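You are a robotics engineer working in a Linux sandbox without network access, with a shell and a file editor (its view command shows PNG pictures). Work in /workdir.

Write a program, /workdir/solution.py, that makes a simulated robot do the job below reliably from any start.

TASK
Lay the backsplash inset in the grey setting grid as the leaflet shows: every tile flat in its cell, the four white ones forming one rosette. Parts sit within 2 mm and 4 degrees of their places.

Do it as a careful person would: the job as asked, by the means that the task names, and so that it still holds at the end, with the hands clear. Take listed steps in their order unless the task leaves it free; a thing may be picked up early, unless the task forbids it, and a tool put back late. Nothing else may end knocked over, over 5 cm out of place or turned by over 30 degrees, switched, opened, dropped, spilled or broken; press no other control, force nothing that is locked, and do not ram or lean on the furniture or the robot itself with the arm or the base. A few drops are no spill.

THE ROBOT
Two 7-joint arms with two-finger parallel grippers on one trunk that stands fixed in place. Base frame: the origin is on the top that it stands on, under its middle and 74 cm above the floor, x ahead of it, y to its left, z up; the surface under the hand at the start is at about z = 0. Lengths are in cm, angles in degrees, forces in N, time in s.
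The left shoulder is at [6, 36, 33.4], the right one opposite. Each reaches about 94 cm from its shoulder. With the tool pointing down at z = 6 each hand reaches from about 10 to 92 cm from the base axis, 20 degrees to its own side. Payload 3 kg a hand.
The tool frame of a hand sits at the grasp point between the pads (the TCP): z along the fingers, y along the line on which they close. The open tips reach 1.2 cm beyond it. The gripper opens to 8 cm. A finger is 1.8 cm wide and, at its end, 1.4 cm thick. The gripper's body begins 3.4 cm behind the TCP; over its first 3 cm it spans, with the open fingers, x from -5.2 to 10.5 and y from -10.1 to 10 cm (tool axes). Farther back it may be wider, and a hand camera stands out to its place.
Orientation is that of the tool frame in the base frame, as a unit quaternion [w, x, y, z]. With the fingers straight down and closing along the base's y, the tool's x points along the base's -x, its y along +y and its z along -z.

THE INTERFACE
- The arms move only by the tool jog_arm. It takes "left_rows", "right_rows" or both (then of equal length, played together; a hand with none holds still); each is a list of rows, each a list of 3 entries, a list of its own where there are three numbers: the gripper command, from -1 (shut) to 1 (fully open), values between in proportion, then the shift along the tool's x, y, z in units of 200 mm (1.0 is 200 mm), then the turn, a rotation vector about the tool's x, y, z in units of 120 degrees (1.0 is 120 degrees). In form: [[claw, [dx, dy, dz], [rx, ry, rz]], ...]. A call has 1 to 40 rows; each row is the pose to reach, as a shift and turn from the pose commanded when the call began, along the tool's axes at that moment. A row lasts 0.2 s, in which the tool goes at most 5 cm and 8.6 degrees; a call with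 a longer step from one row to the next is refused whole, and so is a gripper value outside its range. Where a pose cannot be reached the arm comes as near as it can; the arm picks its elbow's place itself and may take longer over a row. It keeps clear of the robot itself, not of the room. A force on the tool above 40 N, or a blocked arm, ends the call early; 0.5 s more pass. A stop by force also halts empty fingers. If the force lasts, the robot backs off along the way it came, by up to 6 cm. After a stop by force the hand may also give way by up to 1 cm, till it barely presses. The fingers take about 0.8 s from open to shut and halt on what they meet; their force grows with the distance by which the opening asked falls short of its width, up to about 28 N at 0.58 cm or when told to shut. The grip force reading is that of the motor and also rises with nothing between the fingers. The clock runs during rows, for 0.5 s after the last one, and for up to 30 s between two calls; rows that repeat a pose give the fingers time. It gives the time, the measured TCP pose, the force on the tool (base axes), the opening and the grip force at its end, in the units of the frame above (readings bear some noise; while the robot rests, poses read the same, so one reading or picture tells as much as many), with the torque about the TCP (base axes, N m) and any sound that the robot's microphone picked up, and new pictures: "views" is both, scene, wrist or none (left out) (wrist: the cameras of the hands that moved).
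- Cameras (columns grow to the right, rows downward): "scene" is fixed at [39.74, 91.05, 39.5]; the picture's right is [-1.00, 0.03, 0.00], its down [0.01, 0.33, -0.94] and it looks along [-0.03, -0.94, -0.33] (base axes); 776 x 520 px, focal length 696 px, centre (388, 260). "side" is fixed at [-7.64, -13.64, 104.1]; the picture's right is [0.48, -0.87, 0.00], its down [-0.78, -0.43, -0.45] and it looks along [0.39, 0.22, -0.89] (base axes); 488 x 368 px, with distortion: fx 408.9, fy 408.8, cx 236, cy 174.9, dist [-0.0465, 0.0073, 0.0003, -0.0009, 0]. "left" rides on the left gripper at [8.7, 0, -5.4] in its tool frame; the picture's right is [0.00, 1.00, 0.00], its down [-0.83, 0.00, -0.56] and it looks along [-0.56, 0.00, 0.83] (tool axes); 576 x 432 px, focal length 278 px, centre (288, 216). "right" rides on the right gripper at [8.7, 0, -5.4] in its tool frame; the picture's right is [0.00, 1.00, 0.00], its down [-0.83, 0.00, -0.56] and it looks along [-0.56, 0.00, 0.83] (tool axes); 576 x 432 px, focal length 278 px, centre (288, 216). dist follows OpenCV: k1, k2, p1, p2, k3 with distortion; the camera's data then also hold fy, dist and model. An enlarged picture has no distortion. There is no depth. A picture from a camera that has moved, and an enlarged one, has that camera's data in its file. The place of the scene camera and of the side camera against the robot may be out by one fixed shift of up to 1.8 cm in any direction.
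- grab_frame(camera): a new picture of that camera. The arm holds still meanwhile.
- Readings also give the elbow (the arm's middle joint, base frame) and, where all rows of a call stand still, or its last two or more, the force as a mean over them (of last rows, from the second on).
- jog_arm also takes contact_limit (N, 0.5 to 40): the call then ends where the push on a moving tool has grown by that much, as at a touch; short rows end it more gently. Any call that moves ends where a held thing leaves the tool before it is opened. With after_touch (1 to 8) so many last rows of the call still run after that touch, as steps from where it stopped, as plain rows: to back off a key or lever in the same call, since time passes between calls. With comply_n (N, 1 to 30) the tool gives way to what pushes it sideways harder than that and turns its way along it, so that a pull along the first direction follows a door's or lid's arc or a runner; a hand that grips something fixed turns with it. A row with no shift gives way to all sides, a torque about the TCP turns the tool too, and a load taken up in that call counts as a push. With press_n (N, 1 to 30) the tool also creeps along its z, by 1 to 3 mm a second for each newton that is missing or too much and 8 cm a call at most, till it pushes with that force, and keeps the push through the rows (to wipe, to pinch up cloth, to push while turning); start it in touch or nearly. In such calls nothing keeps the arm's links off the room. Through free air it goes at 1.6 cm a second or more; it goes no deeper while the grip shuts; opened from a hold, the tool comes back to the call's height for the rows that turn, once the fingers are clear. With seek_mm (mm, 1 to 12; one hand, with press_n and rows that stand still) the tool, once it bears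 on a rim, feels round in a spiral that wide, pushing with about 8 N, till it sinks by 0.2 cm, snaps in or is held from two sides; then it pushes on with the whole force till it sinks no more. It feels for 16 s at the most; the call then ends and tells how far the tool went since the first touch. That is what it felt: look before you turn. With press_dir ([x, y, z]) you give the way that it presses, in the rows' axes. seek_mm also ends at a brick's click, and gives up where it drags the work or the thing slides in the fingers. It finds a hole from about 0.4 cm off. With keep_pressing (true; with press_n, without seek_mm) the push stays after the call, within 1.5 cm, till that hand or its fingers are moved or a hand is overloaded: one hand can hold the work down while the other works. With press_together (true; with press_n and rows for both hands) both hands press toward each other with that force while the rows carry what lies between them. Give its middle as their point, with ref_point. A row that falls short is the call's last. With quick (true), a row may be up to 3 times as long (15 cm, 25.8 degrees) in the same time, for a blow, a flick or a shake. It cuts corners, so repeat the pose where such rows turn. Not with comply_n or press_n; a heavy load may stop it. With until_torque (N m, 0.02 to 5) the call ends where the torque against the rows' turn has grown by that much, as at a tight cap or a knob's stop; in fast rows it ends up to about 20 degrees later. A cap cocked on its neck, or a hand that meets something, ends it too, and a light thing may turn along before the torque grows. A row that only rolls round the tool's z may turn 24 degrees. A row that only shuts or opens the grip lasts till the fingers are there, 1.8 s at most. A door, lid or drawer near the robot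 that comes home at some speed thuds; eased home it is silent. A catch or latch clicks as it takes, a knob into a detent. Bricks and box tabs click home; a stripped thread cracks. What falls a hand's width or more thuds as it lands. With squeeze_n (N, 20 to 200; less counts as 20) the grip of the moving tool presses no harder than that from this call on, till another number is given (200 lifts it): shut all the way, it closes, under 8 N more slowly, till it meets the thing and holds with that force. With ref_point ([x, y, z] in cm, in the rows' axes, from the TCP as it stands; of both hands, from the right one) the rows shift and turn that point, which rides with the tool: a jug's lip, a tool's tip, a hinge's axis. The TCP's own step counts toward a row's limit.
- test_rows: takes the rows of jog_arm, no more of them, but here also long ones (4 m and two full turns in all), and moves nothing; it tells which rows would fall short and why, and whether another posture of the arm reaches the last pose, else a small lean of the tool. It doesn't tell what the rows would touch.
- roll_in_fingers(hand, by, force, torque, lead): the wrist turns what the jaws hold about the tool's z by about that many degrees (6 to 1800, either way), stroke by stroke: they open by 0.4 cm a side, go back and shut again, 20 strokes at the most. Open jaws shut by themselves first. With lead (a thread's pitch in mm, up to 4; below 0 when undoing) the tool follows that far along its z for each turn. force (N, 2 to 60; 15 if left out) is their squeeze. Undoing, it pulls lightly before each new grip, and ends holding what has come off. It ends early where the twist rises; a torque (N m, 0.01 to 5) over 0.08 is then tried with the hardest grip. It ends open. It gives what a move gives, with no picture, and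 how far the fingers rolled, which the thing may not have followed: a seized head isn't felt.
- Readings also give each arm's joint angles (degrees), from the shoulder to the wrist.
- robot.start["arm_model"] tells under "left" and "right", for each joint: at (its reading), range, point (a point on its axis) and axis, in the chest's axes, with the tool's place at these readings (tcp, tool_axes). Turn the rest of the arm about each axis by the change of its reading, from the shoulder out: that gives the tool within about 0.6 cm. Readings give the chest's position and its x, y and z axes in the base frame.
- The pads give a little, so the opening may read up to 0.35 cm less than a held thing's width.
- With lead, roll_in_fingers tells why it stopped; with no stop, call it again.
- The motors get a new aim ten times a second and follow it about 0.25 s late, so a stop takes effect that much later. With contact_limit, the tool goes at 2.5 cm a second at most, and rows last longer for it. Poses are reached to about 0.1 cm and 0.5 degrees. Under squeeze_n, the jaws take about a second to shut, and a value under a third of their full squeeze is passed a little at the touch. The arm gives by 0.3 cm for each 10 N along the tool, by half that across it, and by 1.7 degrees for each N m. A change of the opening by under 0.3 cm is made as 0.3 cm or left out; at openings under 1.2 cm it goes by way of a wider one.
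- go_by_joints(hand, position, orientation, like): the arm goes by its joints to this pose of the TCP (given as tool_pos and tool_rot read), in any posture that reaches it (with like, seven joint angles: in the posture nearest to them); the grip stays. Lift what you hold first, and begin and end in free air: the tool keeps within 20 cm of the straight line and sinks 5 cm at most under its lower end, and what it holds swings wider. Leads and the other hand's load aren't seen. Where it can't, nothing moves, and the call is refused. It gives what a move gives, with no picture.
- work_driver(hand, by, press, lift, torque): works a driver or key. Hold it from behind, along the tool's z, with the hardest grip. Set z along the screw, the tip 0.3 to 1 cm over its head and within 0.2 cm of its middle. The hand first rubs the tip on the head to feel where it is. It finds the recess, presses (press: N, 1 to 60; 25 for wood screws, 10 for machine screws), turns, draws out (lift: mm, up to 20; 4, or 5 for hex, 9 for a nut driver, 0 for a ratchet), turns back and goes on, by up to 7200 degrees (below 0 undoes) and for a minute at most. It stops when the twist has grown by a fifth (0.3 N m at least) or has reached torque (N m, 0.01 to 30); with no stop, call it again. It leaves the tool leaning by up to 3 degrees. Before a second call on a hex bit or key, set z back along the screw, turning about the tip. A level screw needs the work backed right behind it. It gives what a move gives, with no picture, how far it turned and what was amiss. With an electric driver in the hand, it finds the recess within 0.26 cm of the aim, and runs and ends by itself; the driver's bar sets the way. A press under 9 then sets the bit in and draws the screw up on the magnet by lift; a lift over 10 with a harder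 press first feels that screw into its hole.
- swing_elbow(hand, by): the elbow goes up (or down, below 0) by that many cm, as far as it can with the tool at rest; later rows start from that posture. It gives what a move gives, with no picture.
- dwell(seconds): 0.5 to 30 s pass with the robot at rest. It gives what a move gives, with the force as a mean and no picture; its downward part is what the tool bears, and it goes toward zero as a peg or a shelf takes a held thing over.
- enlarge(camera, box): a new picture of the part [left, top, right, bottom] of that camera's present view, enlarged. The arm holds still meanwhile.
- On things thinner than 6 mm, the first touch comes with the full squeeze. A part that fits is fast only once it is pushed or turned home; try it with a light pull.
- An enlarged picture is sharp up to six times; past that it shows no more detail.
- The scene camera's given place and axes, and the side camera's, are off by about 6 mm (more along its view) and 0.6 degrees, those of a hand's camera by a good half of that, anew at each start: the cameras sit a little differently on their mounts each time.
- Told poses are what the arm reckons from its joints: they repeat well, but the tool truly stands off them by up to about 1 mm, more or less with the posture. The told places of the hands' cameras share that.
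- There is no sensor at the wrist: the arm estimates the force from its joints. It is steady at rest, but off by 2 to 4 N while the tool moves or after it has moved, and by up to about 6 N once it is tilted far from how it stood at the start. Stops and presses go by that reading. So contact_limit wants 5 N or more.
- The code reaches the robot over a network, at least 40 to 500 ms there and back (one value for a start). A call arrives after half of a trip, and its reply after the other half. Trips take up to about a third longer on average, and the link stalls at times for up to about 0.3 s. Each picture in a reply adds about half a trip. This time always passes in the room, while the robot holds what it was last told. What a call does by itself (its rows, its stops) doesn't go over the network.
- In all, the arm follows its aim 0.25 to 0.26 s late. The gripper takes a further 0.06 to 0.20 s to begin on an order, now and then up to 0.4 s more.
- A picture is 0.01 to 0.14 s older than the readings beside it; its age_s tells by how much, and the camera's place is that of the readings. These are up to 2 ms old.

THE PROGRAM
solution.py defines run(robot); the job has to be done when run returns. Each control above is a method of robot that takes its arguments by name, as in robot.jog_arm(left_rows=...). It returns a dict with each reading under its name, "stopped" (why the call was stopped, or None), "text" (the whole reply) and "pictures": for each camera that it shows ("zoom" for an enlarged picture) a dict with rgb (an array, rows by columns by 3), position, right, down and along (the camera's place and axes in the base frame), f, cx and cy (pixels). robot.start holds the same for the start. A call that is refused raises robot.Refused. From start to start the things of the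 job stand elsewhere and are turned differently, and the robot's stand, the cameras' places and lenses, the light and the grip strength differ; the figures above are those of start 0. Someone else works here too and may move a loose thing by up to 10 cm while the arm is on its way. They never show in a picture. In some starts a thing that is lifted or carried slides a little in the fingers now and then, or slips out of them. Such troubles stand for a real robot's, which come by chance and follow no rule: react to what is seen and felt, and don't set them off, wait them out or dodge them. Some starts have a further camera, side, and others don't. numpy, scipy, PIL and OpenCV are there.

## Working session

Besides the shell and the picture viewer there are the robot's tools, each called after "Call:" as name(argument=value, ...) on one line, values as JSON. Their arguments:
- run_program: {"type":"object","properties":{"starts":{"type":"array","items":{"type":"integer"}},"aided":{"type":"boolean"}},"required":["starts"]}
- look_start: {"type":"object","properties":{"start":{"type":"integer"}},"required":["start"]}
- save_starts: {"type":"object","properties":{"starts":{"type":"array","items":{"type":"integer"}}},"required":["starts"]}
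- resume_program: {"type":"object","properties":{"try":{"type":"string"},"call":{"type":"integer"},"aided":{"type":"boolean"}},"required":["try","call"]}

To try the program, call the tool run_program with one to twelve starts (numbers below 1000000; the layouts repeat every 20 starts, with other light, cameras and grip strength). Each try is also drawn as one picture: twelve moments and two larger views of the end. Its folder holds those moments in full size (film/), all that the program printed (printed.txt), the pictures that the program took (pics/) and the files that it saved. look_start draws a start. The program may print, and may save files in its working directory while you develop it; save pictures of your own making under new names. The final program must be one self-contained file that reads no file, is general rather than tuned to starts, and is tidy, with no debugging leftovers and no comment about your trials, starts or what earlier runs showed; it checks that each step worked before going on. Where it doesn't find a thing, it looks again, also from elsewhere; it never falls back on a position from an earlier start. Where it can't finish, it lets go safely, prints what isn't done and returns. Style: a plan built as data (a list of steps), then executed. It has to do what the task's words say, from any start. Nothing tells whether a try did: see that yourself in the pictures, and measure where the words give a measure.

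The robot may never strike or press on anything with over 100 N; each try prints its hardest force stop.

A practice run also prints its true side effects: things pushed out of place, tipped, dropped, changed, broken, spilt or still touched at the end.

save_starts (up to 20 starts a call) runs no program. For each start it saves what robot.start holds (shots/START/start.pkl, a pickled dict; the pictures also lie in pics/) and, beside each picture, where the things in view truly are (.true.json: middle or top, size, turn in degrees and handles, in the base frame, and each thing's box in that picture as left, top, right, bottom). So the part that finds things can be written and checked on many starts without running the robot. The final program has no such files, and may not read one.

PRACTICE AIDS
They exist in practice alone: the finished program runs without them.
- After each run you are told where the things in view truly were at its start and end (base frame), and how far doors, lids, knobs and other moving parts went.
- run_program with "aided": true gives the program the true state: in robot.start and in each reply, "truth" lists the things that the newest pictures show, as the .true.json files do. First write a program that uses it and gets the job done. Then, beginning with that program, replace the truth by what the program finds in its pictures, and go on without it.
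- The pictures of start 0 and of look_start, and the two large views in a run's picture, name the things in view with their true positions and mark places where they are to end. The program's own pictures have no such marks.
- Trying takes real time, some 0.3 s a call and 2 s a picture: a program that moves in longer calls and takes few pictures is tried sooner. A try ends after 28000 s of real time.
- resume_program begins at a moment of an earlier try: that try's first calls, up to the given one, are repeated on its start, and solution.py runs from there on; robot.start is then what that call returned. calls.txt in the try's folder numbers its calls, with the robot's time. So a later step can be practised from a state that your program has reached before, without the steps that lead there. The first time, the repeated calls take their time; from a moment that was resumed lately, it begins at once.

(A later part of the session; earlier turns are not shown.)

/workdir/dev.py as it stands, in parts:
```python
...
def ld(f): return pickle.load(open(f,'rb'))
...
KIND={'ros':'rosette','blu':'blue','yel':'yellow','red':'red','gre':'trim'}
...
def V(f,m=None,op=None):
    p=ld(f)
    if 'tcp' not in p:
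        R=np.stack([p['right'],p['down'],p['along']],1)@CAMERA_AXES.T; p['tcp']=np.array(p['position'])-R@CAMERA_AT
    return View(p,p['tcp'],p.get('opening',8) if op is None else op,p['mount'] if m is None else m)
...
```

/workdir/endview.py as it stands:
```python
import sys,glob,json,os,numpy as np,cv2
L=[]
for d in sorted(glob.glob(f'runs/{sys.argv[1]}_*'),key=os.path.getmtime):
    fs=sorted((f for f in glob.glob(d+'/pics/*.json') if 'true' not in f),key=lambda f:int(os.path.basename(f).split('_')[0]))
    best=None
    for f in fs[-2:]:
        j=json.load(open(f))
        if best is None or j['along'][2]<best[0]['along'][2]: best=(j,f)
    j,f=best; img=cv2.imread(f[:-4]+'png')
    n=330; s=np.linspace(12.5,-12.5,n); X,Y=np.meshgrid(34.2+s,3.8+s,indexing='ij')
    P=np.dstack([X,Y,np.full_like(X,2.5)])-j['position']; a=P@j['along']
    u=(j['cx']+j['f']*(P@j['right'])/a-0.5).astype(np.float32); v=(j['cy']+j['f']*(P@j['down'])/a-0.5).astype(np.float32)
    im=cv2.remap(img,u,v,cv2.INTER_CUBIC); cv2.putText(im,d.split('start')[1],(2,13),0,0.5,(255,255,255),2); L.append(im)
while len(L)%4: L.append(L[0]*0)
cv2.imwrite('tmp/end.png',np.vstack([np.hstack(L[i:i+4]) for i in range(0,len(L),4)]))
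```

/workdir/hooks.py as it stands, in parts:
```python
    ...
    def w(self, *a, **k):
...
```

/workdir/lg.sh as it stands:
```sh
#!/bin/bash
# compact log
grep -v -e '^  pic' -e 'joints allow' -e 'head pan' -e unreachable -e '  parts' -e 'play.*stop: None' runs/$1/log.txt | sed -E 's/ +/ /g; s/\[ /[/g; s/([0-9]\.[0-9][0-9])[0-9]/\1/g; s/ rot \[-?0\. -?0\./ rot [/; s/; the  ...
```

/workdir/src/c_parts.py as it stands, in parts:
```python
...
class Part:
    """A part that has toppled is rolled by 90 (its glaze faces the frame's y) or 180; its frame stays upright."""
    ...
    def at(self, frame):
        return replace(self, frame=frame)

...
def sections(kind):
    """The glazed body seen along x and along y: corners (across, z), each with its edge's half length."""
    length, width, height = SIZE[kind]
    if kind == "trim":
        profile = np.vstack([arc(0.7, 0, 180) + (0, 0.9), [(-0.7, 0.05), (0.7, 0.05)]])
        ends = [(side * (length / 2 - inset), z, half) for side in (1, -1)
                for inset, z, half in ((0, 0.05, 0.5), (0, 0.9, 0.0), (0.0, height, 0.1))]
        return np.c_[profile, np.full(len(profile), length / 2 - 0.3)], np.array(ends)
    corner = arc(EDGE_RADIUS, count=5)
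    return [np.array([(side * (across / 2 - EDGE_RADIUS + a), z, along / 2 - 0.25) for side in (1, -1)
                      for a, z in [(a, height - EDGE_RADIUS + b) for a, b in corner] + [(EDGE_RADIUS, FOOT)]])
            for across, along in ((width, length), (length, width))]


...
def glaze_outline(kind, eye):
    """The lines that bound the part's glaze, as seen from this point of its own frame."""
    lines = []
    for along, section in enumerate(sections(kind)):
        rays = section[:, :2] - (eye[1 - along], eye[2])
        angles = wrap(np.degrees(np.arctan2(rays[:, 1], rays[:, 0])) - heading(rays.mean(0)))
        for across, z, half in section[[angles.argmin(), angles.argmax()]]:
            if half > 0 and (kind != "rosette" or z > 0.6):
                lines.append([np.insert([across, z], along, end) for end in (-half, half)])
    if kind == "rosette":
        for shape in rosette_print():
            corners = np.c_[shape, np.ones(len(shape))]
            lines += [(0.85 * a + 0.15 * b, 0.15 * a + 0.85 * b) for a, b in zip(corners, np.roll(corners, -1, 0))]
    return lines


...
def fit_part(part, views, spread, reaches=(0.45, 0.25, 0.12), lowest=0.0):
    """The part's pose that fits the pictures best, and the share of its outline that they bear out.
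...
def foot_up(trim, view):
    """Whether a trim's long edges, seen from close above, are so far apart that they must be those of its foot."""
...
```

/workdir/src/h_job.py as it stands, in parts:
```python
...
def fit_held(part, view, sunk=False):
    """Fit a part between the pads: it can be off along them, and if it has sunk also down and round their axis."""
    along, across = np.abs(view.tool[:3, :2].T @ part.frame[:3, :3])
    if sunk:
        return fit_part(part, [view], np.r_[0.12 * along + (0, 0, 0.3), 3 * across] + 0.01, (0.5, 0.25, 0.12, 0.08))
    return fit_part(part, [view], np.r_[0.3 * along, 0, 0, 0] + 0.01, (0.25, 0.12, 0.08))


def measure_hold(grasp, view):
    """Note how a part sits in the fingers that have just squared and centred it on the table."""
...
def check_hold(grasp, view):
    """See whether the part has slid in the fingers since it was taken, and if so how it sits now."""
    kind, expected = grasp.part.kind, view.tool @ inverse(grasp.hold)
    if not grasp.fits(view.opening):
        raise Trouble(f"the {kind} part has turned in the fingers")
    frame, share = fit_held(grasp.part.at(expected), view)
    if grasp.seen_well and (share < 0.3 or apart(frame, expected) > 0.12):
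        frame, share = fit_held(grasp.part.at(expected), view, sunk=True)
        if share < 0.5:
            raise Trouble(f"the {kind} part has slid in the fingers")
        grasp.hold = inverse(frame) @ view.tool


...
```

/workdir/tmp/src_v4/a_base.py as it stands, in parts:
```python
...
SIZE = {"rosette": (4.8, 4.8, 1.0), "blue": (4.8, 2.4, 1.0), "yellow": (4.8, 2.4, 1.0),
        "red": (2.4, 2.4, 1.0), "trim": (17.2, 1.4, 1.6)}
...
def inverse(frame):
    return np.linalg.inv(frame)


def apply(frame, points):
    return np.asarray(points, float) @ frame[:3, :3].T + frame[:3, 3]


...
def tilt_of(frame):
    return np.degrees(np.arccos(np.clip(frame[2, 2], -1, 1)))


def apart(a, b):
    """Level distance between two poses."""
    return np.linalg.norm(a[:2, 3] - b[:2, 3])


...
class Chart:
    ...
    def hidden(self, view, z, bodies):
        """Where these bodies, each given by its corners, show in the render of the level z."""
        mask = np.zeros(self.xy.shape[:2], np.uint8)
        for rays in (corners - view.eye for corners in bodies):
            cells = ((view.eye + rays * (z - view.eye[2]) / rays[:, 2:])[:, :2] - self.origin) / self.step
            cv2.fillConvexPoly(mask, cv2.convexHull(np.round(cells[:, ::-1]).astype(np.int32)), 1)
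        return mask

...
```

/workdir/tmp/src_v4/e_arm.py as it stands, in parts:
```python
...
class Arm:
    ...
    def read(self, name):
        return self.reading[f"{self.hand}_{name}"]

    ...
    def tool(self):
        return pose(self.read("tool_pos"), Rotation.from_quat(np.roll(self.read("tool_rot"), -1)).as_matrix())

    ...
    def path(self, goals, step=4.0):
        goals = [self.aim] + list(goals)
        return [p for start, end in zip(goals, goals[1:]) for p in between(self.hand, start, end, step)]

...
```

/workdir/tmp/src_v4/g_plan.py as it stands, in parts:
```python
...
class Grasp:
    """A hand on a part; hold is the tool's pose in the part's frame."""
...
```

View /workdir/tmp/m.png

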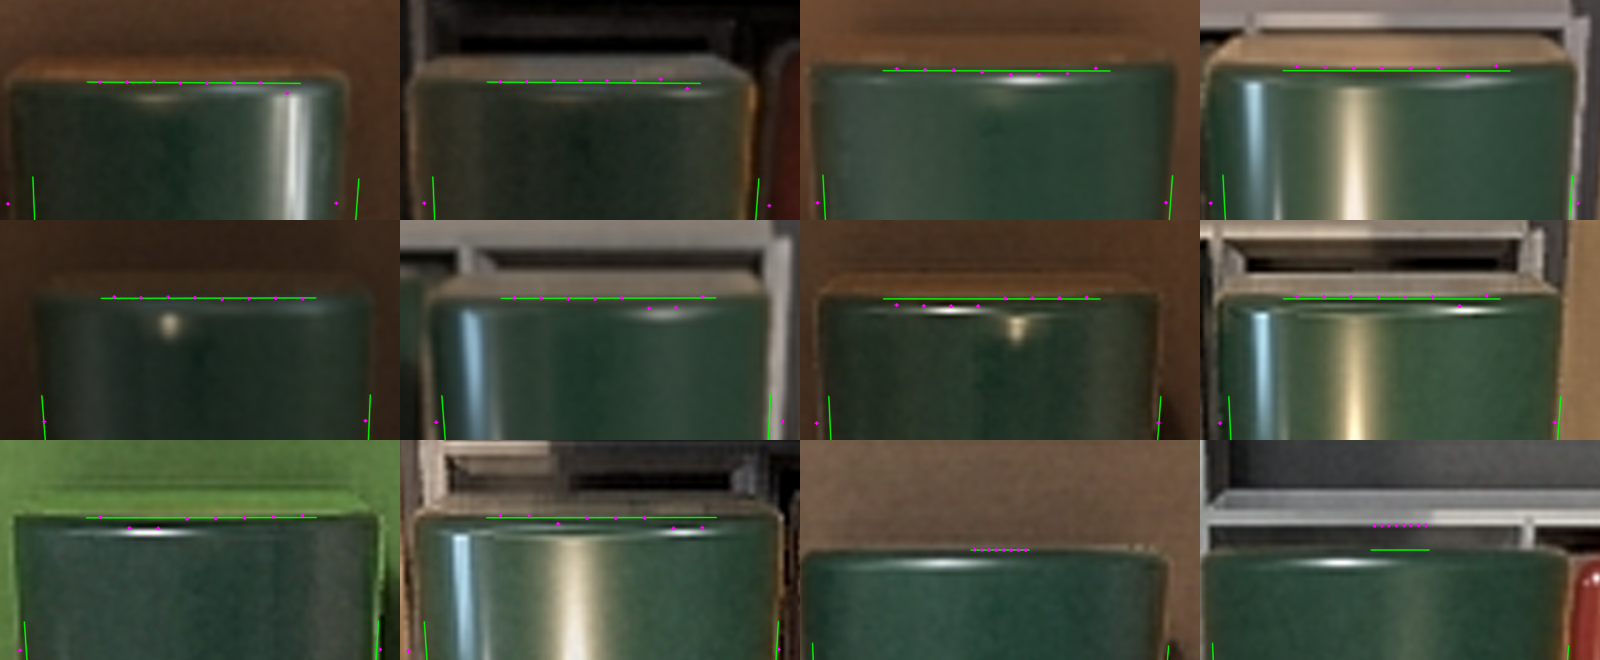

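```bash
cd /workdir && python3 - <<'E'
p='src/c_parts.py'; s=open(p).read()
s=s.replace('''        ends = [(side * (length / 2 - inset), z, half) for side in (1, -1)
                for inset, z, half in ((0, 0.05, 0.5), (0, 0.9, 0.0), (0.0, height, 0.1))]
''','''        ends = [(side * length / 2, z, half) for side in (1, -1) for z, half in ((0.05, 0.5), (height, 0.1))]
''')
s=s.replace('''    """The lines that bound the part's glaze, as seen from this point of its own frame."""
    lines = []
    for along, section in enumerate(sections(kind)):
        rays = section[:, :2] - (eye[1 - along], eye[2])
''','''    """The lines that bound the part's glaze, as seen from this point of its own frame.

    At a glancing angle a trim's end mirrors what lies round it, and so counts as hidden.
    """
    if kind == "trim" and abs(eye[0]) < SIZE[kind][0] / 2 + 0.25 * eye[2]:
        eye = eye * (0, 1, 1)
    lines = []
    for along, section in enumerate(sections(kind)):
        rays = section[:, :2] - (eye[1 - along], eye[2])
''')
s=s.replace('''            if half > 0 and (kind != "rosette" or z > 0.6):''','''            if kind != "rosette" or z > 0.6:''')
open(p,'w').write(s)
E
sed -i '$d' t_along.py; python3 t_along.py
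```

```text
032_start11/v070 [  nan   nan  0.15 -0.06  0.95  0.05]
032_start13/v076 [  nan   nan  0.1  -0.03  0.81  0.11]
032_start13/v079 [ 0.06  0.03  0.13 -0.05  0.78  0.01]
032_start14/v076 [ 0.01 -0.02  0.11 -0.02  0.66  0.05]
032_start14/v082 [ 0.02  0.04  0.11 -0.02  0.76  0.01]
032_start14/v086 [-0.08 -0.    0.1   0.03  0.82  0.04]
032_start17/v079 [-0.04  0.03  0.07  0.04  0.93  0.01]
032_start17/v085 [  nan   nan  0.1  -0.03  0.63  0.06]
032_start17/v088 [0.07 0.01 0.09 0.   0.52 0.06]
032_start20/v075 [ 0.04  0.09  0.11 -0.04  0.97  0.03]
032_start20/v081 [ 0.15  0.11  0.09 -0.08  0.78  0.11]
032_start20/v086 [  nan   nan  0.14 -0.1   0.85  0.05]
032_start22/v080 [ 0.05  0.04  0.06 -0.    0.5   0.04]
032_start22/v091 [  nan   nan  0.07 -0.04  0.81 -0.04]
032_start24/v071 [ 0.12  0.14  0.   -0.15  0.87  0.  ]
032_start24/v074 [ 0.12  0.12  0.   -0.03  0.62  0.  ]
032_start26/v088 [  nan   nan  0.11 -0.03  0.72  0.01]
032_start26/v092 [ 0.02 -0.04  0.09  0.01  0.5   0.07]
032_start27/v075 [ nan  nan 0.16 0.01 0.93 0.06]
032_start27/v084 [ 0.03  0.08  0.08 -0.04  0.81  0.07]
50 mean [ 0.018  0.016  0.051 -0.018  0.73   0.034] std [0.05  0.052 0.046 0.037 0.161 0.042]
```

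```bash
cd /workdir && cat > t_chk.py <<'E'
from dev import *
R=[]
for f in sorted(glob.glob('runs/032*/v*_pick.pkl')):
    p=ld(f)
    if not p.get('held') or not p.get('truth'): continue
    n=int(os.path.basename(f)[1:4]); f2=glob.glob(os.path.dirname(f)+f'/v{n+1:03d}_carry_in.pkl')
    if not f2: continue
    q=ld(f2[0]); v=V(f); w=V(f2[0]); kind,hold,frame=p['held'][:3]
    g=Grasp(p['hand'],Part(kind,frame),hold,1.4,2.7,0); measure_hold(g,v); a=v.tool@inverse(g.hold)
    s0=fit_part(g.part.at(a),[v],np.full(6,0.01),(0.08,))[1]
    e=w.tool@inverse(g.hold); b,sb=fit_held(g.part.at(e),w); c,sc=fit_held(g.part.at(e),w,True)
    s1=fit_part(g.part.at(e),[w],np.full(6,0.01),(0.08,))[1]
    t=[t for t in q['truth'] if KIND[t['name'][:3]]==kind and np.linalg.norm(t['centre'][:2]-e[:2,3])<1 and t['centre'][2]>2.6]
    tr=np.r_[apply(inverse(e),t[0]['centre'])-(0,0,SIZE[kind][2]/2),t[0]['tilt']] if t else np.full(4,np.nan)
    R.append((f[9:-9],kind,g.seen_well,s0,s1,sb,apart(b,e),sc,(inverse(e)@c)[:3,3],tilt_of(c),tr))
pickle.dump(R,open('tmp/chk.pkl','wb'))
print(len(R))
for r in R:
    if r[4]<0.55 or r[6]>0.1 or abs(r[10][2])>0.15 or r[10][3]>1: print(r[0],r[1][:3],int(r[2]),np.round(r[3:8],2),r[8].round(2),round(r[9],1),r[10].round(2))
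E
python3 t_chk.py
```

```text
240
start11/v061 red 1 [1.   0.   1.   0.15 1.  ] [-0.   -0.02 -0.09] 0.8 [-0.06 -0.13 -0.12  0.  ]
start11/v070 tri 1 [0.88 0.93 0.95 0.15 0.62] [-0.11 -0.    0.07] 0.6 [nan nan nan nan]
start11/v073 tri 1 [0.75 0.25 0.75 0.04 0.67] [-0.1  -0.01  0.24] 1.2 [-0.03  0.01 -0.02  1.  ]
start13/v048 yel 1 [0.83 0.   0.12 0.33 1.  ] [-0.01 -0.   -0.35] 0.3 [nan nan nan nan]
start13/v076 tri 1 [0.9  0.76 0.81 0.1  0.25] [-0.11 -0.01  0.22] 2.9 [nan nan nan nan]
start13/v079 tri 1 [0.89 0.79 0.78 0.13 0.25] [-0.1  -0.    0.22] 0.2 [-0.03  0.01 -0.02  0.  ]
start13/v085 tri 0 [0.48 0.38 0.71 0.04 0.91] [0.06 0.   0.16] 0.4 [ 0.   -0.01 -0.06  0.  ]
start14/v052 yel 0 [0.67 0.5  0.5  0.   0.67] [ 0.  0. -0.] 0.1 [0.05 0.01 0.03 0.  ]
start14/v056 yel 1 [1.   0.17 0.17 0.   0.17] [-0.   -0.    0.01] 0.4 [ 0.01 -0.07 -0.01  0.  ]
start14/v076 tri 0 [0.57 0.64 0.66 0.11 0.96] [-0.18 -0.    0.45] 1.9 [ 0.02 -0.03  0.05  0.  ]
start14/v079 tri 0 [0.56 0.   0.6  0.05 0.91] [-0.1   0.    0.39] 1.1 [nan nan nan nan]
start14/v082 tri 0 [0.56 0.62 0.76 0.11 0.79] [-0.14  0.01  0.19] 0.8 [-0.04  0.   -0.1   0.  ]
start17/v043 blu 1 [1.   0.   0.   0.27 0.62] [ 0.02 -0.   -0.18] 2.2 [nan nan nan nan]
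start17/v056 yel 1 [1.   0.24 1.   0.25 1.  ] [-0.   -0.04 -0.17] 1.1 [-0.01 -0.01 -0.19  2.  ]
start17/v065 red 1 [1.   0.06 1.   0.37 1.  ] [ 0.06 -0.   -0.24] 1.8 [ 0.    0.06 -0.26  2.  ]
start17/v079 tri 1 [0.98 0.5  0.93 0.07 0.99] [-0.08 -0.01  0.08] 0.6 [-0.03  0.05 -0.03  0.  ]
start17/v085 tri 1 [0.91 0.65 0.63 0.1  0.99] [0.15 0.   0.36] 0.8 [nan nan nan nan]
start17/v088 tri 1 [0.65 0.49 0.52 0.09 0.86] [ 0.11 -0.    0.49] 0.1 [ 0.01 -0.04  0.01  0.  ]
start20/v021 ros 1 [1.   0.2  0.67 0.3  0.95] [ 0.   -0.   -0.24] 0.1 [-0.07  0.07 -0.2   0.  ]
start20/v040 blu 1 [1.   0.02 0.5  0.28 1.  ] [-0.    0.02 -0.28] 1.4 [-0.11  0.11 -0.29  1.  ]
start20/v052 yel 1 [0.98 0.   0.5  0.28 0.76] [ 0.   -0.01 -0.29] 1.7 [ 0.09 -0.11 -0.28  2.  ]
start20/v072 red 1 [1.   0.06 0.5  0.31 1.  ] [-0.03 -0.   -0.26] 0.1 [-0.02  0.08 -0.3   0.  ]
start20/v075 tri 1 [0.92 0.98 0.97 0.11 0.97] [-0.1   0.01  0.13] 6.0 [-0.09  0.02  0.05  6.  ]
start20/v086 tri 1 [0.75 0.84 0.85 0.14 0.82] [0.1  0.   0.12] 1.3 [nan nan nan nan]
start22/v040 blu 1 [1.   0.12 0.67 0.28 0.98] [-0.   -0.03 -0.24] 0.3 [nan nan nan nan]
start22/v071 red 1 [1.   0.06 0.5  0.34 1.  ] [ 0.03  0.   -0.28] 0.3 [-0.03 -0.03 -0.31  1.  ]
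start22/v080 tri 1 [0.88 0.79 0.5  0.06 0.38] [-0.04 -0.    0.25] 2.9 [-0.04 -0.04  0.02  3.  ]
start24/v077 tri 1 [0.75 0.   0.76 0.06 0.79] [0.1  0.   0.14] 1.1 [ 0.05  0.03 -0.    0.  ]
start24/v081 tri 1 [0.98 0.   0.98 0.06 0.98] [0.04 0.01 0.12] 0.4 [nan nan nan nan]
start26/v065 red 1 [1.   0.   0.94 0.15 1.  ] [ 0.   -0.02 -0.11] 0.2 [-0.03 -0.04 -0.11  0.  ]
start26/v078 tri 1 [0.8  0.87 0.84 0.01 0.76] [ 0.   -0.01  0.25] 3.4 [ 0.04  0.03 -0.29  0.  ]
start26/v088 tri 1 [0.94 0.62 0.72 0.11 0.92] [0.12 0.01 0.18] 0.3 [nan nan nan nan]
start26/v092 tri 1 [0.89 0.5  0.5  0.09 0.93] [0.13 0.01 0.24] 0.9 [-0.04  0.09  0.01  0.  ]
start27/v075 tri 1 [0.91 0.86 0.93 0.16 0.68] [-0.04 -0.    0.06] 0.9 [nan nan nan nan]
start27/v081 tri 0 [0.39 0.37 0.38 0.   0.92] [-0.11 -0.    0.53] 2.0 [  0.02   0.01  -0.02 179.  ]
start28/v071 tri 1 [0.91 0.   0.75 0.03 0.5 ] [-0.07 -0.    0.17] 1.8 [ 0.   -0.02  0.02  0.  ]
start28/v075 tri 0 [0.71 0.5  0.49 0.01 0.92] [-0.1  -0.01  0.29] 1.1 [nan nan nan nan]
start28/v083 tri 1 [0.92 0.   0.88 0.03 0.86] [0.02 0.   0.26] 0.4 [-0.    0.01  0.03  1.  ]
start29/v053 yel 1 [0.83 0.5  0.5  0.   0.5 ] [-0.01 -0.   -0.01] 0.2 [ 0.08 -0.07 -0.04  0.  ]
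start29/v065 red 1 [1.   0.06 0.06 0.03 1.  ] [ 0.04  0.   -0.28] 0.6 [ 0.    0.01 -0.3   0.  ]
start29/v074 tri 1 [0.95 0.49 0.49 0.   0.9 ] [ 0.   -0.    0.18] 0.5 [ 0.05 -0.02  0.03  0.  ]
start29/v077 tri 0 [0.52 0.15 0.17 0.   1.  ] [ 0.   -0.01  0.27] 1.1 [ 0.04  0.04 -0.    0.  ]
start36/v078 tri 1 [0.99 0.   0.87 0.03 0.89] [-0.06 -0.    0.17] 0.9 [nan nan nan nan]
```

```bash
cd /workdir && python3 - <<'E'
p='src/h_job.py'; s=open(p).read()
s=s.replace('''    if grasp.seen_well and (share < 0.3 or apart(frame, expected) > 0.12):''','''    if grasp.seen_well and (share < 0.3 or apart(frame, expected) > (0.25 if kind == "trim" else 0.12)):''')
open(p,'w').write(s)
E
./build.sh hooks.py drop.py
```

```text
1849 solution.py
```

Call:
run_program(starts=[1,3,5,8], aided=true)

```text
start 1: the program ran to its end; ended at 1546 s after 1020 calls; force stops 2, the hardest at 40 N; side effects: none; picture: runs/035_start1/film.png
truly, at the start (base frame, cm): rosette tile middle [14.5, 10.9, 0.5], turned 26.0 degrees; blue border tile middle [13.7, -3.8, 0.5], turned -30.0 degrees; yellow border tile middle [24.4, -19.3, 0.5], turned -3.0 degrees; red corner tile middle [21.7, 35.7, 0.5], turned -114.0 degrees; green pencil trim middle [43.1, 29.5, 0.8], turned -86.0 degrees; rosette tile middle [21.2, 28.4, 0.5], turned -59.0 degrees; blue border tile middle [16.2, -19.0, 0.5], turned 4.0 degrees; yellow border tile middle [22.3, -27.2, 0.5], turned -13.0 degrees; red corner tile middle [28.0, 38.0, 0.5], turned -90.0 degrees; green pencil trim middle [48.5, 29.9, 0.8], turned -89.0 degrees; rosette tile middle [32.8, 20.5, 0.5], turned 179.0 degrees; blue border tile middle [21.0, -12.6, 0.5], turned -6.0 degrees; yellow border tile middle [30.3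, -14.4, 0.5], turned 18.0 degrees; red corner tile middle [32.0, 38.2, 0.5], turned -95.0 degrees; green pencil trim middle [40.6, -19.8, 0.8], turned -78.0 degrees; rosette tile middle [31.6, 29.5, 0.5], turned -93.0 degrees
truly, at the end (base frame, cm): rosette tile middle [31.6, 6.4, 2.0], turned -180.0 degrees; blue border tile middle [31.7, 10.4, 2.0], turned 180.0 degrees; yellow border tile middle [40.7, 6.4, 2.0], turned 89.0 degrees; red corner tile middle [21.7, 35.7, 0.5], turned -114.0 degrees; green pencil trim middle [43.1, 29.5, 0.8], turned -86.0 degrees; rosette tile middle [31.6, 1.2, 2.0], turned -90.0 degrees; blue border tile middle [36.7, 10.3, 2.0], turned 0.0 degrees; yellow border tile middle [24.8, 21.0, 0.5], turned -180.0 degrees; red corner tile middle [28.0, 38.0, 0.5], turned -90.0 degrees; green pencil trim middle [48.5, 29.9, 0.8], turned -89.0 degrees; rosette tile middle [36.7, 1.2, 2.0], turned 0.0 degrees; blue border tile middle [27.6, 6.3, 2.0], turned 90.0 degrees; yellow border tile middle [32.5, -10.3, 0.5], turned 22.0 degrees; red corner tile middle [32.0, 38.2, 0.5], turned -95.0 degrees; green pencil trim middle [40.6, -19.8, 0.8], turned -78.0 degrees; rosette tile middle [36.7, 6.4, 2.0], turned 90.0 degrees
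While trying to lay rosette 1: dropped on purpose.
While trying to lay rosette 2: dropped on purpose.
While trying to lay rosette 3: dropped on purpose.
While trying to lay rosette 4: dropped on purpose.
While trying to lay rosette 4: the rosette part does not lie flat in its cell.
While trying to lay blue 1: dropped on purpose.
While trying to lay blue 2: dropped on purpose.
While trying to lay blue 3: dropped on purpose.
While trying to lay blue 4: dropped on purpose.
While trying to lay yellow 1: dropped on purpose.
While trying to lay yellow 2: dropped on purpose.
While trying to lay yellow 2: the yellow part does not lie flat in its cell.
While trying to lay yellow 2: the yellow part does not lie flat in its cell.
While trying to lay yellow 2: the yellow part does not lie flat in its cell.
While trying to lay yellow 2: the yellow part does not lie flat in its cell.
While trying to lay yellow 2: the yellow part does not lie flat in its cell.
While trying to lay yellow 2: the yellow part does not lie flat in its cell.
While trying to lay yellow 2: the yellow part does not lie flat in its cell.
While trying to lay yellow 2: the yellow part does not lie flat in its cell.
While trying to lay yellow 2: the yellow part does not lie flat in its cell.
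While trying to lay yellow 2: the yellow part does not lie flat in its cell.
Not done: lay yellow 2, lay yellow 3, lay yellow 4, lay red 1, lay red 2, lay red 3, lay red 4, lay trim 1, lay trim 2, lay trim 3, lay trim 4, look the inset over

start 3: the program ran to its end; ended at 5068 s after 2930 calls; force stops 0; side effects: none; picture: runs/035_start3/film.png
truly, at the start (base frame, cm): rosette tile middle [16.3, 10.6, 0.5], turned 28.0 degrees; blue border tile middle [18.0, -9.0, 0.5], turned -2.0 degrees; yellow border tile middle [19.9, -14.1, 0.5], turned -15.0 degrees; red corner tile middle [21.4, 36.9, 0.5], turned -67.0 degrees; green pencil trim middle [43.5, 27.7, 0.8], turned -83.0 degrees; rosette tile middle [23.7, 24.2, 0.5], turned -85.0 degrees; blue border tile middle [25.3, -23.6, 0.5], turned -14.0 degrees; yellow border tile middle [35.2, -36.0, 0.5], turned 2.0 degrees; red corner tile middle [29.8, 35.1, 0.5], turned -88.0 degrees; green pencil trim middle [49.0, 30.0, 0.8], turned -96.0 degrees; rosette tile middle [32.0, 22.3, 0.5], turned -172.0 degrees; blue border tile middle [32.9, -18.4, 0.5], turned -1.0 degrees; yellow border tile middle [32.1, -11.9, 0.5], turned 18.0 degrees; red corner tile middle [24.4, 29.9, 0.5], turned -69.0 degrees; green pencil trim middle [40.5, -21.7, 0.8], turned -85.0 degrees; rosette tile middle [35.3, 30.1, 0.5], turned -95.0 degrees
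truly, at the end (base frame, cm): rosette tile middle [36.8, 1.2, 2.0], turned 0.0 degrees; blue border tile middle [36.7, 10.3, 2.0], turned 0.0 degrees; yellow border tile middle [27.7, 1.3, 2.0], turned 90.0 degrees; red corner tile middle [27.6, -2.7, 2.0], turned -180.0 degrees; green pencil trim middle [43.5, 27.7, 0.8], turned -83.0 degrees; rosette tile middle [31.6, 6.4, 2.0], turned 180.0 degrees; blue border tile middle [27.7, 6.4, 2.0], turned -91.0 degrees; yellow border tile middle [36.8, -2.8, 2.0], turned 0.0 degrees; red corner tile middle [28.3, 10.3, 3.0], turned -84.0 degrees; green pencil trim middle [49.0, 30.0, 0.8], turned -96.0 degrees; rosette tile middle [36.7, 6.3, 2.0], turned 90.0 degrees; blue border tile middle [40.7, 1.2, 2.0], turned 90.0 degrees; yellow border tile middle [40.7, 6.4, 2.0], turned 90.0 degrees; red corner tile middle [27.7, 10.3, 2.0], turned 180.0 degrees; green pencil trim middle [40.5, -21.7, 0.8], turned -85.0 degrees; rosette tile middle [31.6, 1.2, 2.0], turned -90.0 degrees
While trying to lay rosette 1: dropped on purpose.
While trying to lay rosette 1: the rosette part does not lie flat in its cell.
While trying to lay rosette 2: dropped on purpose.
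While trying to lay rosette 3: dropped on purpose.
While trying to lay rosette 4: dropped on purpose.
While trying to lay blue 1: dropped on purpose.
While trying to lay blue 2: dropped on purpose.
While trying to lay blue 3: dropped on purpose.
While trying to lay blue 4: dropped on purpose.
While trying to lay yellow 1: dropped on purpose.
While trying to lay yellow 2: dropped on purpose.
While trying to lay yellow 3: dropped on purpose.
While trying to lay yellow 4: dropped on purpose.
While trying to lay red 1: dropped on purpose.
While trying to lay red 2: dropped on purpose.
While trying to lay red 3: dropped on purpose.
Not done: lay red 4, lay trim 1, lay trim 2, lay trim 3, lay trim 4, look the inset over

start 5: the program ran to its end; ended at 2533 s after 1587 calls; force stops 0; side effects: none; picture: runs/035_start5/film.png
truly, at the start (base frame, cm): rosette tile middle [16.5, 21.6, 0.5], turned 22.0 degrees; blue border tile middle [20.7, -12.3, 0.5], turned -19.0 degrees; yellow border tile middle [22.6, -19.4, 0.5], turned -7.0 degrees; red corner tile middle [18.6, 35.5, 0.5], turned -96.0 degrees; green pencil trim middle [42.9, 27.8, 0.8], turned -95.0 degrees; rosette tile middle [22.9, 29.2, 0.5], turned -106.0 degrees; blue border tile middle [15.6, -24.0, 0.5], turned 12.0 degrees; yellow border tile middle [20.3, -31.7, 0.5], turned 31.0 degrees; red corner tile middle [27.3, 35.2, 0.5], turned -101.0 degrees; green pencil trim middle [48.0, 28.8, 0.8], turned -90.0 degrees; rosette tile middle [32.5, 22.1, 0.5], turned 166.0 degrees; blue border tile middle [32.0, -17.4, 0.5], turned -3.0 degrees; yellow border tile middle [32.5, -12.6, 0.5], turned -5.0 degrees; red corner tile middle [32.5, 35.9, 0.5], turned -90.0 degrees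; green pencil trim middle [39.4, -19.8, 0.8], turned -84.0 degrees; rosette tile middle [30.8, 29.8, 0.5], turned -90.0 degrees
truly, at the end (base frame, cm): rosette tile middle [36.7, 6.4, 2.0], turned 90.0 degrees; blue border tile middle [40.7, 1.3, 2.0], turned -90.0 degrees; yellow border tile middle [31.6, 10.3, 2.0], turned 0.0 degrees; red corner tile middle [40.7, -2.7, 2.0], turned -90.0 degrees; green pencil trim middle [25.5, 2.9, 2.3], turned 90.0 degrees; rosette tile middle [31.6, 1.2, 2.0], turned -90.0 degrees; blue border tile middle [31.7, -2.7, 2.0], turned 180.0 degrees; yellow border tile middle [36.7, -2.7, 2.0], turned -180.0 degrees; red corner tile middle [27.7, 10.3, 2.0], turned 180.0 degrees; green pencil trim middle [35.0, -5.0, 2.3], turned -180.0 degrees; rosette tile middle [36.8, 1.2, 2.0], turned -1.0 degrees; blue border tile middle [36.8, 10.3, 2.0], turned -179.0 degrees; yellow border tile middle [27.6, 1.2, 2.0], turned -90.0 degrees; red corner tile middle [27.7, -2.7, 2.0], turned 1.0 degrees; green pencil trim middle [33.3, 12.5, 2.3], turned -180.0 degrees; rosette tile middle [31.6, 6.4, 2.0], turned 180.0 degrees
While trying to lay rosette 1: dropped on purpose.
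While trying to lay rosette 2: dropped on purpose.
While trying to lay rosette 2: the rosette part is not where it was seen.
While trying to lay rosette 3: dropped on purpose.
While trying to lay rosette 4: dropped on purpose.
While trying to lay blue 1: dropped on purpose.
While trying to lay blue 2: dropped on purpose.
While trying to lay blue 3: dropped on purpose.
While trying to lay blue 3: the blue part does not lie flat in its cell.
While trying to lay blue 4: dropped on purpose.
While trying to lay yellow 1: dropped on purpose.
While trying to lay yellow 2: dropped on purpose.
While trying to lay yellow 2: the fingers closed to 4.95 cm on the yellow part.
While trying to lay yellow 3: dropped on purpose.
While trying to lay yellow 4: dropped on purpose.
While trying to lay red 1: dropped on purpose.
While trying to lay red 2: dropped on purpose.
While trying to lay red 3: dropped on purpose.
While trying to lay red 4: dropped on purpose.
While trying to lay trim 1: dropped on purpose.
While trying to lay trim 2: dropped on purpose.
While trying to lay trim 3: dropped on purpose.
While trying to lay trim 4: dropped on purpose.
The inset is laid.

start 8: the program ran to its end; ended at 3360 s after 1918 calls; force stops 0; side effects: none; picture: runs/035_start8/film.png
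truly, at the start (base frame, cm): rosette tile middle [18.3, 22.1, 0.5], turned 33.0 degrees; blue border tile middle [14.2, 0.3, 0.5], turned 37.0 degrees; yellow border tile middle [13.8, -11.7, 0.5], turned -31.0 degrees; red corner tile middle [21.9, 37.3, 0.5], turned -106.0 degrees; green pencil trim middle [43.5, 29.5, 0.8], turned -92.0 degrees; rosette tile middle [17.1, 30.4, 0.5], turned -91.0 degrees; blue border tile middle [21.7, -23.9, 0.5], turned 15.0 degrees; yellow border tile middle [10.0, -17.6, 0.5], turned 0.0 degrees; red corner tile middle [36.1, 30.5, 0.5], turned -82.0 degrees; green pencil trim middle [47.6, 28.4, 0.8], turned -90.0 degrees; rosette tile middle [30.2, 21.2, 0.5], turned 169.0 degrees; blue border tile middle [32.3, -18.3, 0.5], turned 0.0 degrees; yellow border tile middle [32.7, -13.3, 0.5], turned -6.0 degrees; red corner tile middle [30.8, 37.2, 0.5], turned -60.0 degrees; green pencil trim middle [40.6, -20.9, 0.8], turned -103.0 degrees; rosette tile middle [26.4, 30.2, 0.5], turned -86.0 degrees
truly, at the end (base frame, cm): rosette tile middle [36.7, 6.4, 2.0], turned 90.0 degrees; blue border tile middle [31.6, -2.7, 2.0], turned 180.0 degrees; yellow border tile middle [31.6, 10.4, 2.0], turned 0.0 degrees; red corner tile middle [40.7, -2.7, 2.0], turned -180.0 degrees; green pencil trim middle [33.3, 12.6, 2.3], turned 180.0 degrees; rosette tile middle [36.8, 1.2, 2.0], turned 0.0 degrees; blue border tile middle [27.6, 6.4, 2.0], turned 90.0 degrees; yellow border tile middle [27.6, 1.2, 2.0], turned 90.0 degrees; red corner tile middle [40.7, 10.4, 2.0], turned -90.0 degrees; green pencil trim middle [43.0, 4.6, 2.3], turned -90.0 degrees; rosette tile middle [31.6, 1.2, 2.0], turned -90.0 degrees; blue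 border tile middle [40.7, 1.3, 2.0], turned 90.0 degrees; yellow border tile middle [40.7, 6.3, 2.0], turned 90.0 degrees; red corner tile middle [27.7, -2.7, 2.0], turned -89.0 degrees; green pencil trim middle [47.9, 1.5, 0.8], turned -91.0 degrees; rosette tile middle [31.7, 6.4, 2.0], turned 180.0 degrees
While trying to lay rosette 1: dropped on purpose.
While trying to lay rosette 2: dropped on purpose.
While trying to lay rosette 3: dropped on purpose.
While trying to lay rosette 4: dropped on purpose.
While trying to lay rosette 4: the right arm stopped: stopped in row 4 (right hand): the held thing left the tool; the commanded pose is now the measured one.
While trying to lay blue 1: dropped on purpose.
While trying to lay blue 2: dropped on purpose.
While trying to lay blue 3: dropped on purpose.
While trying to lay blue 4: dropped on purpose.
While trying to lay yellow 1: dropped on purpose.
While trying to lay yellow 2: dropped on purpose.
While trying to lay yellow 3: dropped on purpose.
While trying to lay yellow 4: dropped on purpose.
While trying to lay red 1: dropped on purpose.
While trying to lay red 2: dropped on purpose.
While trying to lay red 3: dropped on purpose.
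While trying to lay red 4: dropped on purpose.
While trying to lay trim 1: dropped on purpose.
While trying to lay trim 2: dropped on purpose.
While trying to lay trim 2: a trim had toppled.
While trying to lay trim 3: dropped on purpose.
While trying to lay trim 3: the trim part does not lie flat in its cell.
Not done: lay trim 4, look the inset over
```

```bash
cd /workdir && ls runs | tail -4 && ./lg.sh 035_start1 165 | grep -v 'sound\|look_round\|s search\|astray \[\] missing {}' | awk '/lay blue 3/{f=1} f' | cut -c1-150 | head -75
```

```text
035_start1
035_start3
035_start5
035_start8
698s lay blue 3
698s pick left blue [13.75 -3.73 -0.01 ] yaw 150 hold [0. 0. 1.72] tilt 0 w 2.4 op 3.7
 fit aim_at blue at [13.74 -3.74 -0.01 ] d [0. 0.01 -0. ] rot [ -0.01] share 1.00
 fit measure_hold blue at [13.77 -3.72 -0. ] d [-0.01 0. -0. ] rot [ -0.] share 1.00
 DROPPED at [28.68 -2.89 5.53]
 TROUBLE in lay: dropped on purpose
714s recover
 astray [('blu', [27.7, -2.7, 2.0], 176, 2, 0)] missing {}
729s lay blue 3
729s rescue blue [27.67 -2.70 1.98]
729s shift blue [27.67 -2.70 1.98]
729s pick left blue [27.67 -2.70 1.98] yaw -94 hold [0. 0. 1.62] tilt 0 w 4.8 op 6.1
 fit aim_at blue at [27.65 -2.71 1.98] d [0.02 0.00 -0. ] rot [ 0.25] share 0.78
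743s put [23. -12. 0.1] yaw 180.0 tilt 0.0
750s lay blue 3
750s pick left blue [23. -12. 0.] yaw -90 hold [0. 0. 1.72] tilt 0 w 4.8 op 6.1
 fit aim_at blue at [22.99 -11.98 -0.00] d [0.00 -0.01 -0.00] rot [ -0.49] share 1.00
 fit measure_hold blue at [22.94 -11.95 -0.00] d [-0. -0.02 -0.00] rot [ -0.] share 1.00
 fit check_hold blue at [31.57 -2.67 3.73] d [-0. 0.00 -0.00] rot [ -0.] share 1.00
764s put [31.62 -2.70 1.57 ] yaw 180.0 tilt 0.0
771s touch blue [31.62 -2.70 1.5 ] yaw 180.0 tilt 0.0
 touch gives 0.01
777s lay yellow 0
777s pick left yellow [30.29 -14.42 -0.00] yaw -162 hold [0. 0. 1.72] tilt 0 w 2.4 op 3.7
 fit aim_at yellow at [30.26 -14.45 -0.00] d [-0.03 -0.02 0. ] rot [ -0.63] share 0.88
 fit measure_hold yellow at [30.26 -14.44 0.00] d [0.00 -0. 0.00] rot [ -0.] share 1.00
 DROPPED at [33.40 -8.19 5.54]
 TROUBLE in lay: dropped on purpose
794s recover
804s lay yellow 0
804s pick left yellow [24.34 -19.31 -0.00] yaw 177 hold [0. 0. 1.72] tilt 0 w 2.4 op 3.7
 fit aim_at yellow at [24.36 -19.31 -0.00] d [0.01 -0.00 -0. ] rot [ 0.13] share 0.83
 fit measure_hold yellow at [24.36 -19.34 0.00] d [0.00 0. 0.00] rot [ 0.] share 0.83
 fit check_hold yellow at [40.73 6.44 3.78 ] d [0.00 0. -0.00] rot [ 0.] share 0.67
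822s put [40.73 6.38 2.11] yaw 90.0 tilt 0.0
828s touch yellow [40.73 6.38 1.5 ] yaw 90.0 tilt 0.0
 touch gives 0.03
834s lay yellow 1
834s pick left yellow [31.25 -21.56 -0.00] yaw -102 hold [0. 0. 1.72] tilt 0 w 4.8 op 6.1
 fit aim_at yellow at [31.25 -21.56 -0.00] d [0.00 0.00 -0. ] rot [ -0.21] share 0.83
 fit measure_hold yellow at [31.26 -21.59 -0.00] d [-0. 0.02 -0.00] rot [ 0.] share 1.00
 DROPPED at [31.50 -1.24 5.63]
 TROUBLE in lay: dropped on purpose
851s recover
 astray [('yel', [31.3, -2.8, 2.4], -2, 1, 0)] missing {}
866s lay yellow 1
866s rescue yellow [31.33 -2.83 2.37]
866s shift yellow [31.33 -2.83 2.37]
866s pick left yellow [31.33 -2.83 2.37] yaw -92 hold [0. 0. 1.62] tilt 0 w 4.8 op 6.1
 fit aim_at yellow at [31.37 -2.85 2.37] d [0.03 -0.01 0. ] rot [ 0.32] share 0.93
882s put [25. -12. 0.1] yaw 0.0 tilt 0.0
 play t=886.7 settle goal [25.05 -11.98 1.26] at [24.96 -12.11 2.16] F [-1.2, -1.2, 0.3] op 4.72 q [-2, 69, 67, 124, -84, 59, 27] stop: stopped in row
890s lay yellow 1
890s pick left yellow [25. -12. 0.] yaw -180 hold [0. 0. 1.72] tilt 0 w 2.4 op 3.7
 fit aim_at yellow at [24.98 -11.91 0. ] d [-0.01 0.09 0. ] rot [ 0.79] share 0.50
 fit measure_hold yellow at [24.99 -11.91 -0. ] d [0.01 0. -0. ] rot [ 0.] share 0.50
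 fit check_hold yellow at [31.67 10.34 3.77 ] d [-0.00 -0. 0. ] rot [ -0.] share 0.50
909s put [31.63 10.34 2.11] yaw 180.0 tilt 0.0
916s touch yellow [31.63 10.34 1.5 ] yaw 180.0 tilt 0.0
 touch gives 1.02
 TROUBLE in lay: the yellow part does not lie flat in its cell
921s recover
 astray [('yel', [31.6, 10.3, 2.5], 1, 5, 0)] missing {}
938s lay yellow 1
938s rescue yellow [31.59 10.28 2.48]
938s touch yellow [31.59 10.28 2.48] yaw 1.0 tilt 5.2
 touch gives 1.00
954s touch yellow [31.63 10.34 1.5 ] yaw -0.0 tilt 0.0
 play t=957.0 settle goal [31.62 10.34 4.44 ] at [31.64 10.36 4.73] F [0.4, -1.8, 1.4] op 0.0 q [-50, 69, 74, 153, -94, 64, -80] stop: stopped in row 
 touch gives 1.01
 TROUBLE in rescue: the yellow part does not lie flat in its cell
 TROUBLE in lay: the yellow part does not lie flat in its cell
957s recover
 astray [('yel', [31.7, 10.4, 2.5], 0, 1, 0)] missing {}
974s lay yellow 1
```

```bash
cd /workdir && ./lg.sh 035_start1 175 | grep -v 'sound\|look_round\|s search\|astray \[\] missing {}\|TROUBLE in lay\|s lay \|recover' | awk '/^974s/{f=1} f' | head -42; echo ======; ./lg.sh 035_start8 150 | grep -v 'sound\|look_round\|s search\|astray \[\] missing {}' | tail -n 70 | awk '!s[substr($0,6)]++' | head -30
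```

```text
974s rescue yellow [31.69 10.41 2.48]
974s touch yellow [31.69 10.41 2.48] yaw -0.3 tilt 1.5
 touch gives 1.00
990s touch yellow [31.63 10.34 1.5 ] yaw -0.0 tilt 0.0
 play t=993.2 settle goal [31.63 10.31 4.51 ] at [31.63 10.39 4.73] F [-0.5, -0.3, 2.3] op 0.0 q [-51, 72, 75, 153, -95, 67, -80] stop: stopped in row 3 (left hand): the force
 touch gives 1.01
 TROUBLE in rescue: the yellow part does not lie flat in its cell
 astray [('yel', [31.7, 10.3, 2.5], 0, 2, 0)] missing {}
1010s rescue yellow [31.73 10.32 2.52]
1010s shift yellow [31.73 10.32 2.52]
1010s pick left yellow [31.73 10.32 2.52] yaw -90 hold [0. 0. 1.62] tilt 0 w 4.8 op 6.1
 fit aim_at yellow at [31.73 10.30 2.52] d [0.00 -0.02 -0. ] rot [ 0.16] share 0.67
1026s put [31. 18. 0.1] yaw 0.0 tilt 0.0
1034s pick left yellow [22.30 -27.18 -0.00] yaw 167 hold [0. 0. 1.72] tilt 0 w 2.4 op 3.7
 fit aim_at yellow at [22.31 -27.18 -0.00] d [-0.00 -0.00 0. ] rot [ 0.04] share 0.83
 fit measure_hold yellow at [22.32 -27.19 0.00] d [-0.01 0. 0.00] rot [ -0.] share 0.83
 fit check_hold yellow at [31.60 10.36 3.83 ] d [-0.01 0. -0.00] rot [ -0.] share 1.00
1054s put [31.63 10.34 2.11] yaw -0.0 tilt 0.0
 play t=1058.2 settle goal [31.71 10.34 3.88] at [31.7 10.32 4.24] F [-0.3, 0.2, 1.7] op 2.28 q [-46, 58, 71, 152, -90, 53, 101] stop: stopped in row 3 (left hand): the force 
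1061s touch yellow [31.63 10.34 1.5 ] yaw -0.0 tilt 0.0
 play t=1064.5 settle goal [31.62 10.26 4.51 ] at [31.61 10.27 4.76] F [-1.0, 0.4, 0.8] op 0.0 q [-46, 57, 72, 153, -89, 53, 101] stop: stopped in row 3 (left hand): the force
 touch gives 1.04
 astray [('yel', [31.7, 10.3, 2.5], 0, 2, 0)] missing {}
1082s rescue yellow [31.67 10.33 2.48]
1082s shift yellow [31.67 10.33 2.48]
1082s pick left yellow [31.67 10.33 2.48] yaw -180 hold [0. 0. 1.62] tilt 0 w 2.4 op 3.7
 fit aim_at yellow at [31.73 10.37 2.49 ] d [0.06 0.03 0. ] rot [ -0.56] share 0.67
1097s put [17. 6. 0.1] yaw 0.0 tilt 0.0
1104s pick left yellow [17. 6. 0.] yaw -180 hold [0. 0. 1.72] tilt 0 w 2.4 op 3.7
 fit aim_at yellow at [16.99 6.00 0. ] d [-0.00 0.00 0. ] rot [ 0.16] share 0.50
 fit measure_hold yellow at [16.97 5.96 0. ] d [-0.01 -0.00 0. ] rot [ -0.] share 0.94
 fit check_hold yellow at [31.61 10.38 3.81 ] d [0.01 -0.00 -0.00] rot [ -0.] share 1.00
1122s put [31.63 10.34 2.11] yaw 180.0 tilt 0.0
 play t=1125.9 settle goal [31.65 10.29 3.90] at [31.67 10.31 4.29] F [0.7, -0.7, 0.8] op 2.28 q [-54, 81, 75, 153, -100, 75, 100] stop: stopped in row 3 (left hand): the forc
1129s touch yellow [31.63 10.34 1.5 ] yaw 180.0 tilt 0.0
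 play t=1132.4 settle goal [31.62 10.34 4.56 ] at [31.62 10.35 4.75] F [0.0, -0.8, 1.4] op 0.0 q [-54, 80, 76, 153, -99, 75, 99] stop: stopped in row 3 (left hand): the force 
 touch gives 1.03
 astray [('yel', [31.7, 10.3, 2.5], 0, 2, 0)] missing {}
1153s rescue yellow [31.70 10.34 2.46]
1153s shift yellow [31.70 10.34 2.46]
1153s pick left yellow [31.70 10.34 2.46] yaw 0 hold [0. 0. 1.62] tilt 0 w 2.4 op 3.7
 fit aim_at yellow at [31.67 10.34 2.46] d [-0.03 -0.00 -0. ] rot [ -0.26] share 0.76
======
2764s take_stock
 assume left [-68, 37, 124, 143, -34, 64, 78] -> [14, -39, -28, 128, -17, 87, -8] t=2792.3
 assume right [14, -39, -28, 128, -17, 87, -8] -> [-58, 47, 117, 142, -44, 71, 86] t=2799.3
2814s lay trim 3
2814s shift trim [47.98 1.52 -0.00]
2814s slide trim [47.98 1.52 -0.00]
 assume right [-68, 37, 123, 143, -34, 64, 78] -> [14, -39, -28, 128, -17, 87, -8] t=2841.3
 assume left [14, -39, -28, 128, -17, 87, -8] -> [-58, 47, 117, 142, -44, 71, 86] t=2848.0
2862s shift trim [47.96 1.54 0. ]
2862s slide trim [47.96 1.54 0. ]
 assume left [-68, 37, 124, 143, -34, 64, 78] -> [14, -39, -28, 128, -17, 87, -8] t=2889.7
 assume right [14, -39, -28, 128, -17, 87, -8] -> [-58, 47, 117, 142, -44, 71, 86] t=2896.0
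2910s shift trim [47.97 1.51 -0. ]
2910s slide trim [47.97 1.51 -0. ]
 assume right [-67, 37, 123, 143, -34, 64, 78] -> [14, -39, -28, 128, -17, 87, -8] t=2937.7
 assume left [14, -39, -28, 128, -17, 87, -8] -> [-58, 47, 117, 142, -44, 71, 86] t=2944.2
2958s shift trim [47.99 1.51 -0.00]
2958s slide trim [47.99 1.51 -0.00]
 assume left [-68, 37, 124, 143, -34, 64, 78] -> [14, -39, -28, 128, -17, 87, -8] t=2986.2
 assume right [14, -39, -28, 128, -17, 87, -8] -> [-58, 47, 117, 142, -44, 71, 86] t=2992.9
3007s shift trim [47.97 1.52 -0.00]
3007s slide trim [47.97 1.52 -0.00]
 assume right [-67, 36, 123, 143, -33, 64, 78] -> [14, -39, -28, 128, -17, 87, -8] t=3034.8
 assume left [14, -39, -28, 128, -17, 87, -8] -> [-58, 47, 117, 141, -44, 71, 86] t=3041.0
3057s shift trim [47.97 1.53 -0.00]
3057s slide trim [47.97 1.53 -0.00]
 assume left [-67, 37, 123, 143, -35, 64, 79] -> [14, -38, -28, 128, -17, 88, -8] t=3084.9
 assume right [14, -39, -28, 128, -17, 87, -8] -> [-58, 47, 117, 142, -44, 71, 86] t=3091.3
3106s shift trim [47.96 1.53 -0. ]
3106s slide trim [47.96 1.53 -0. ]
```

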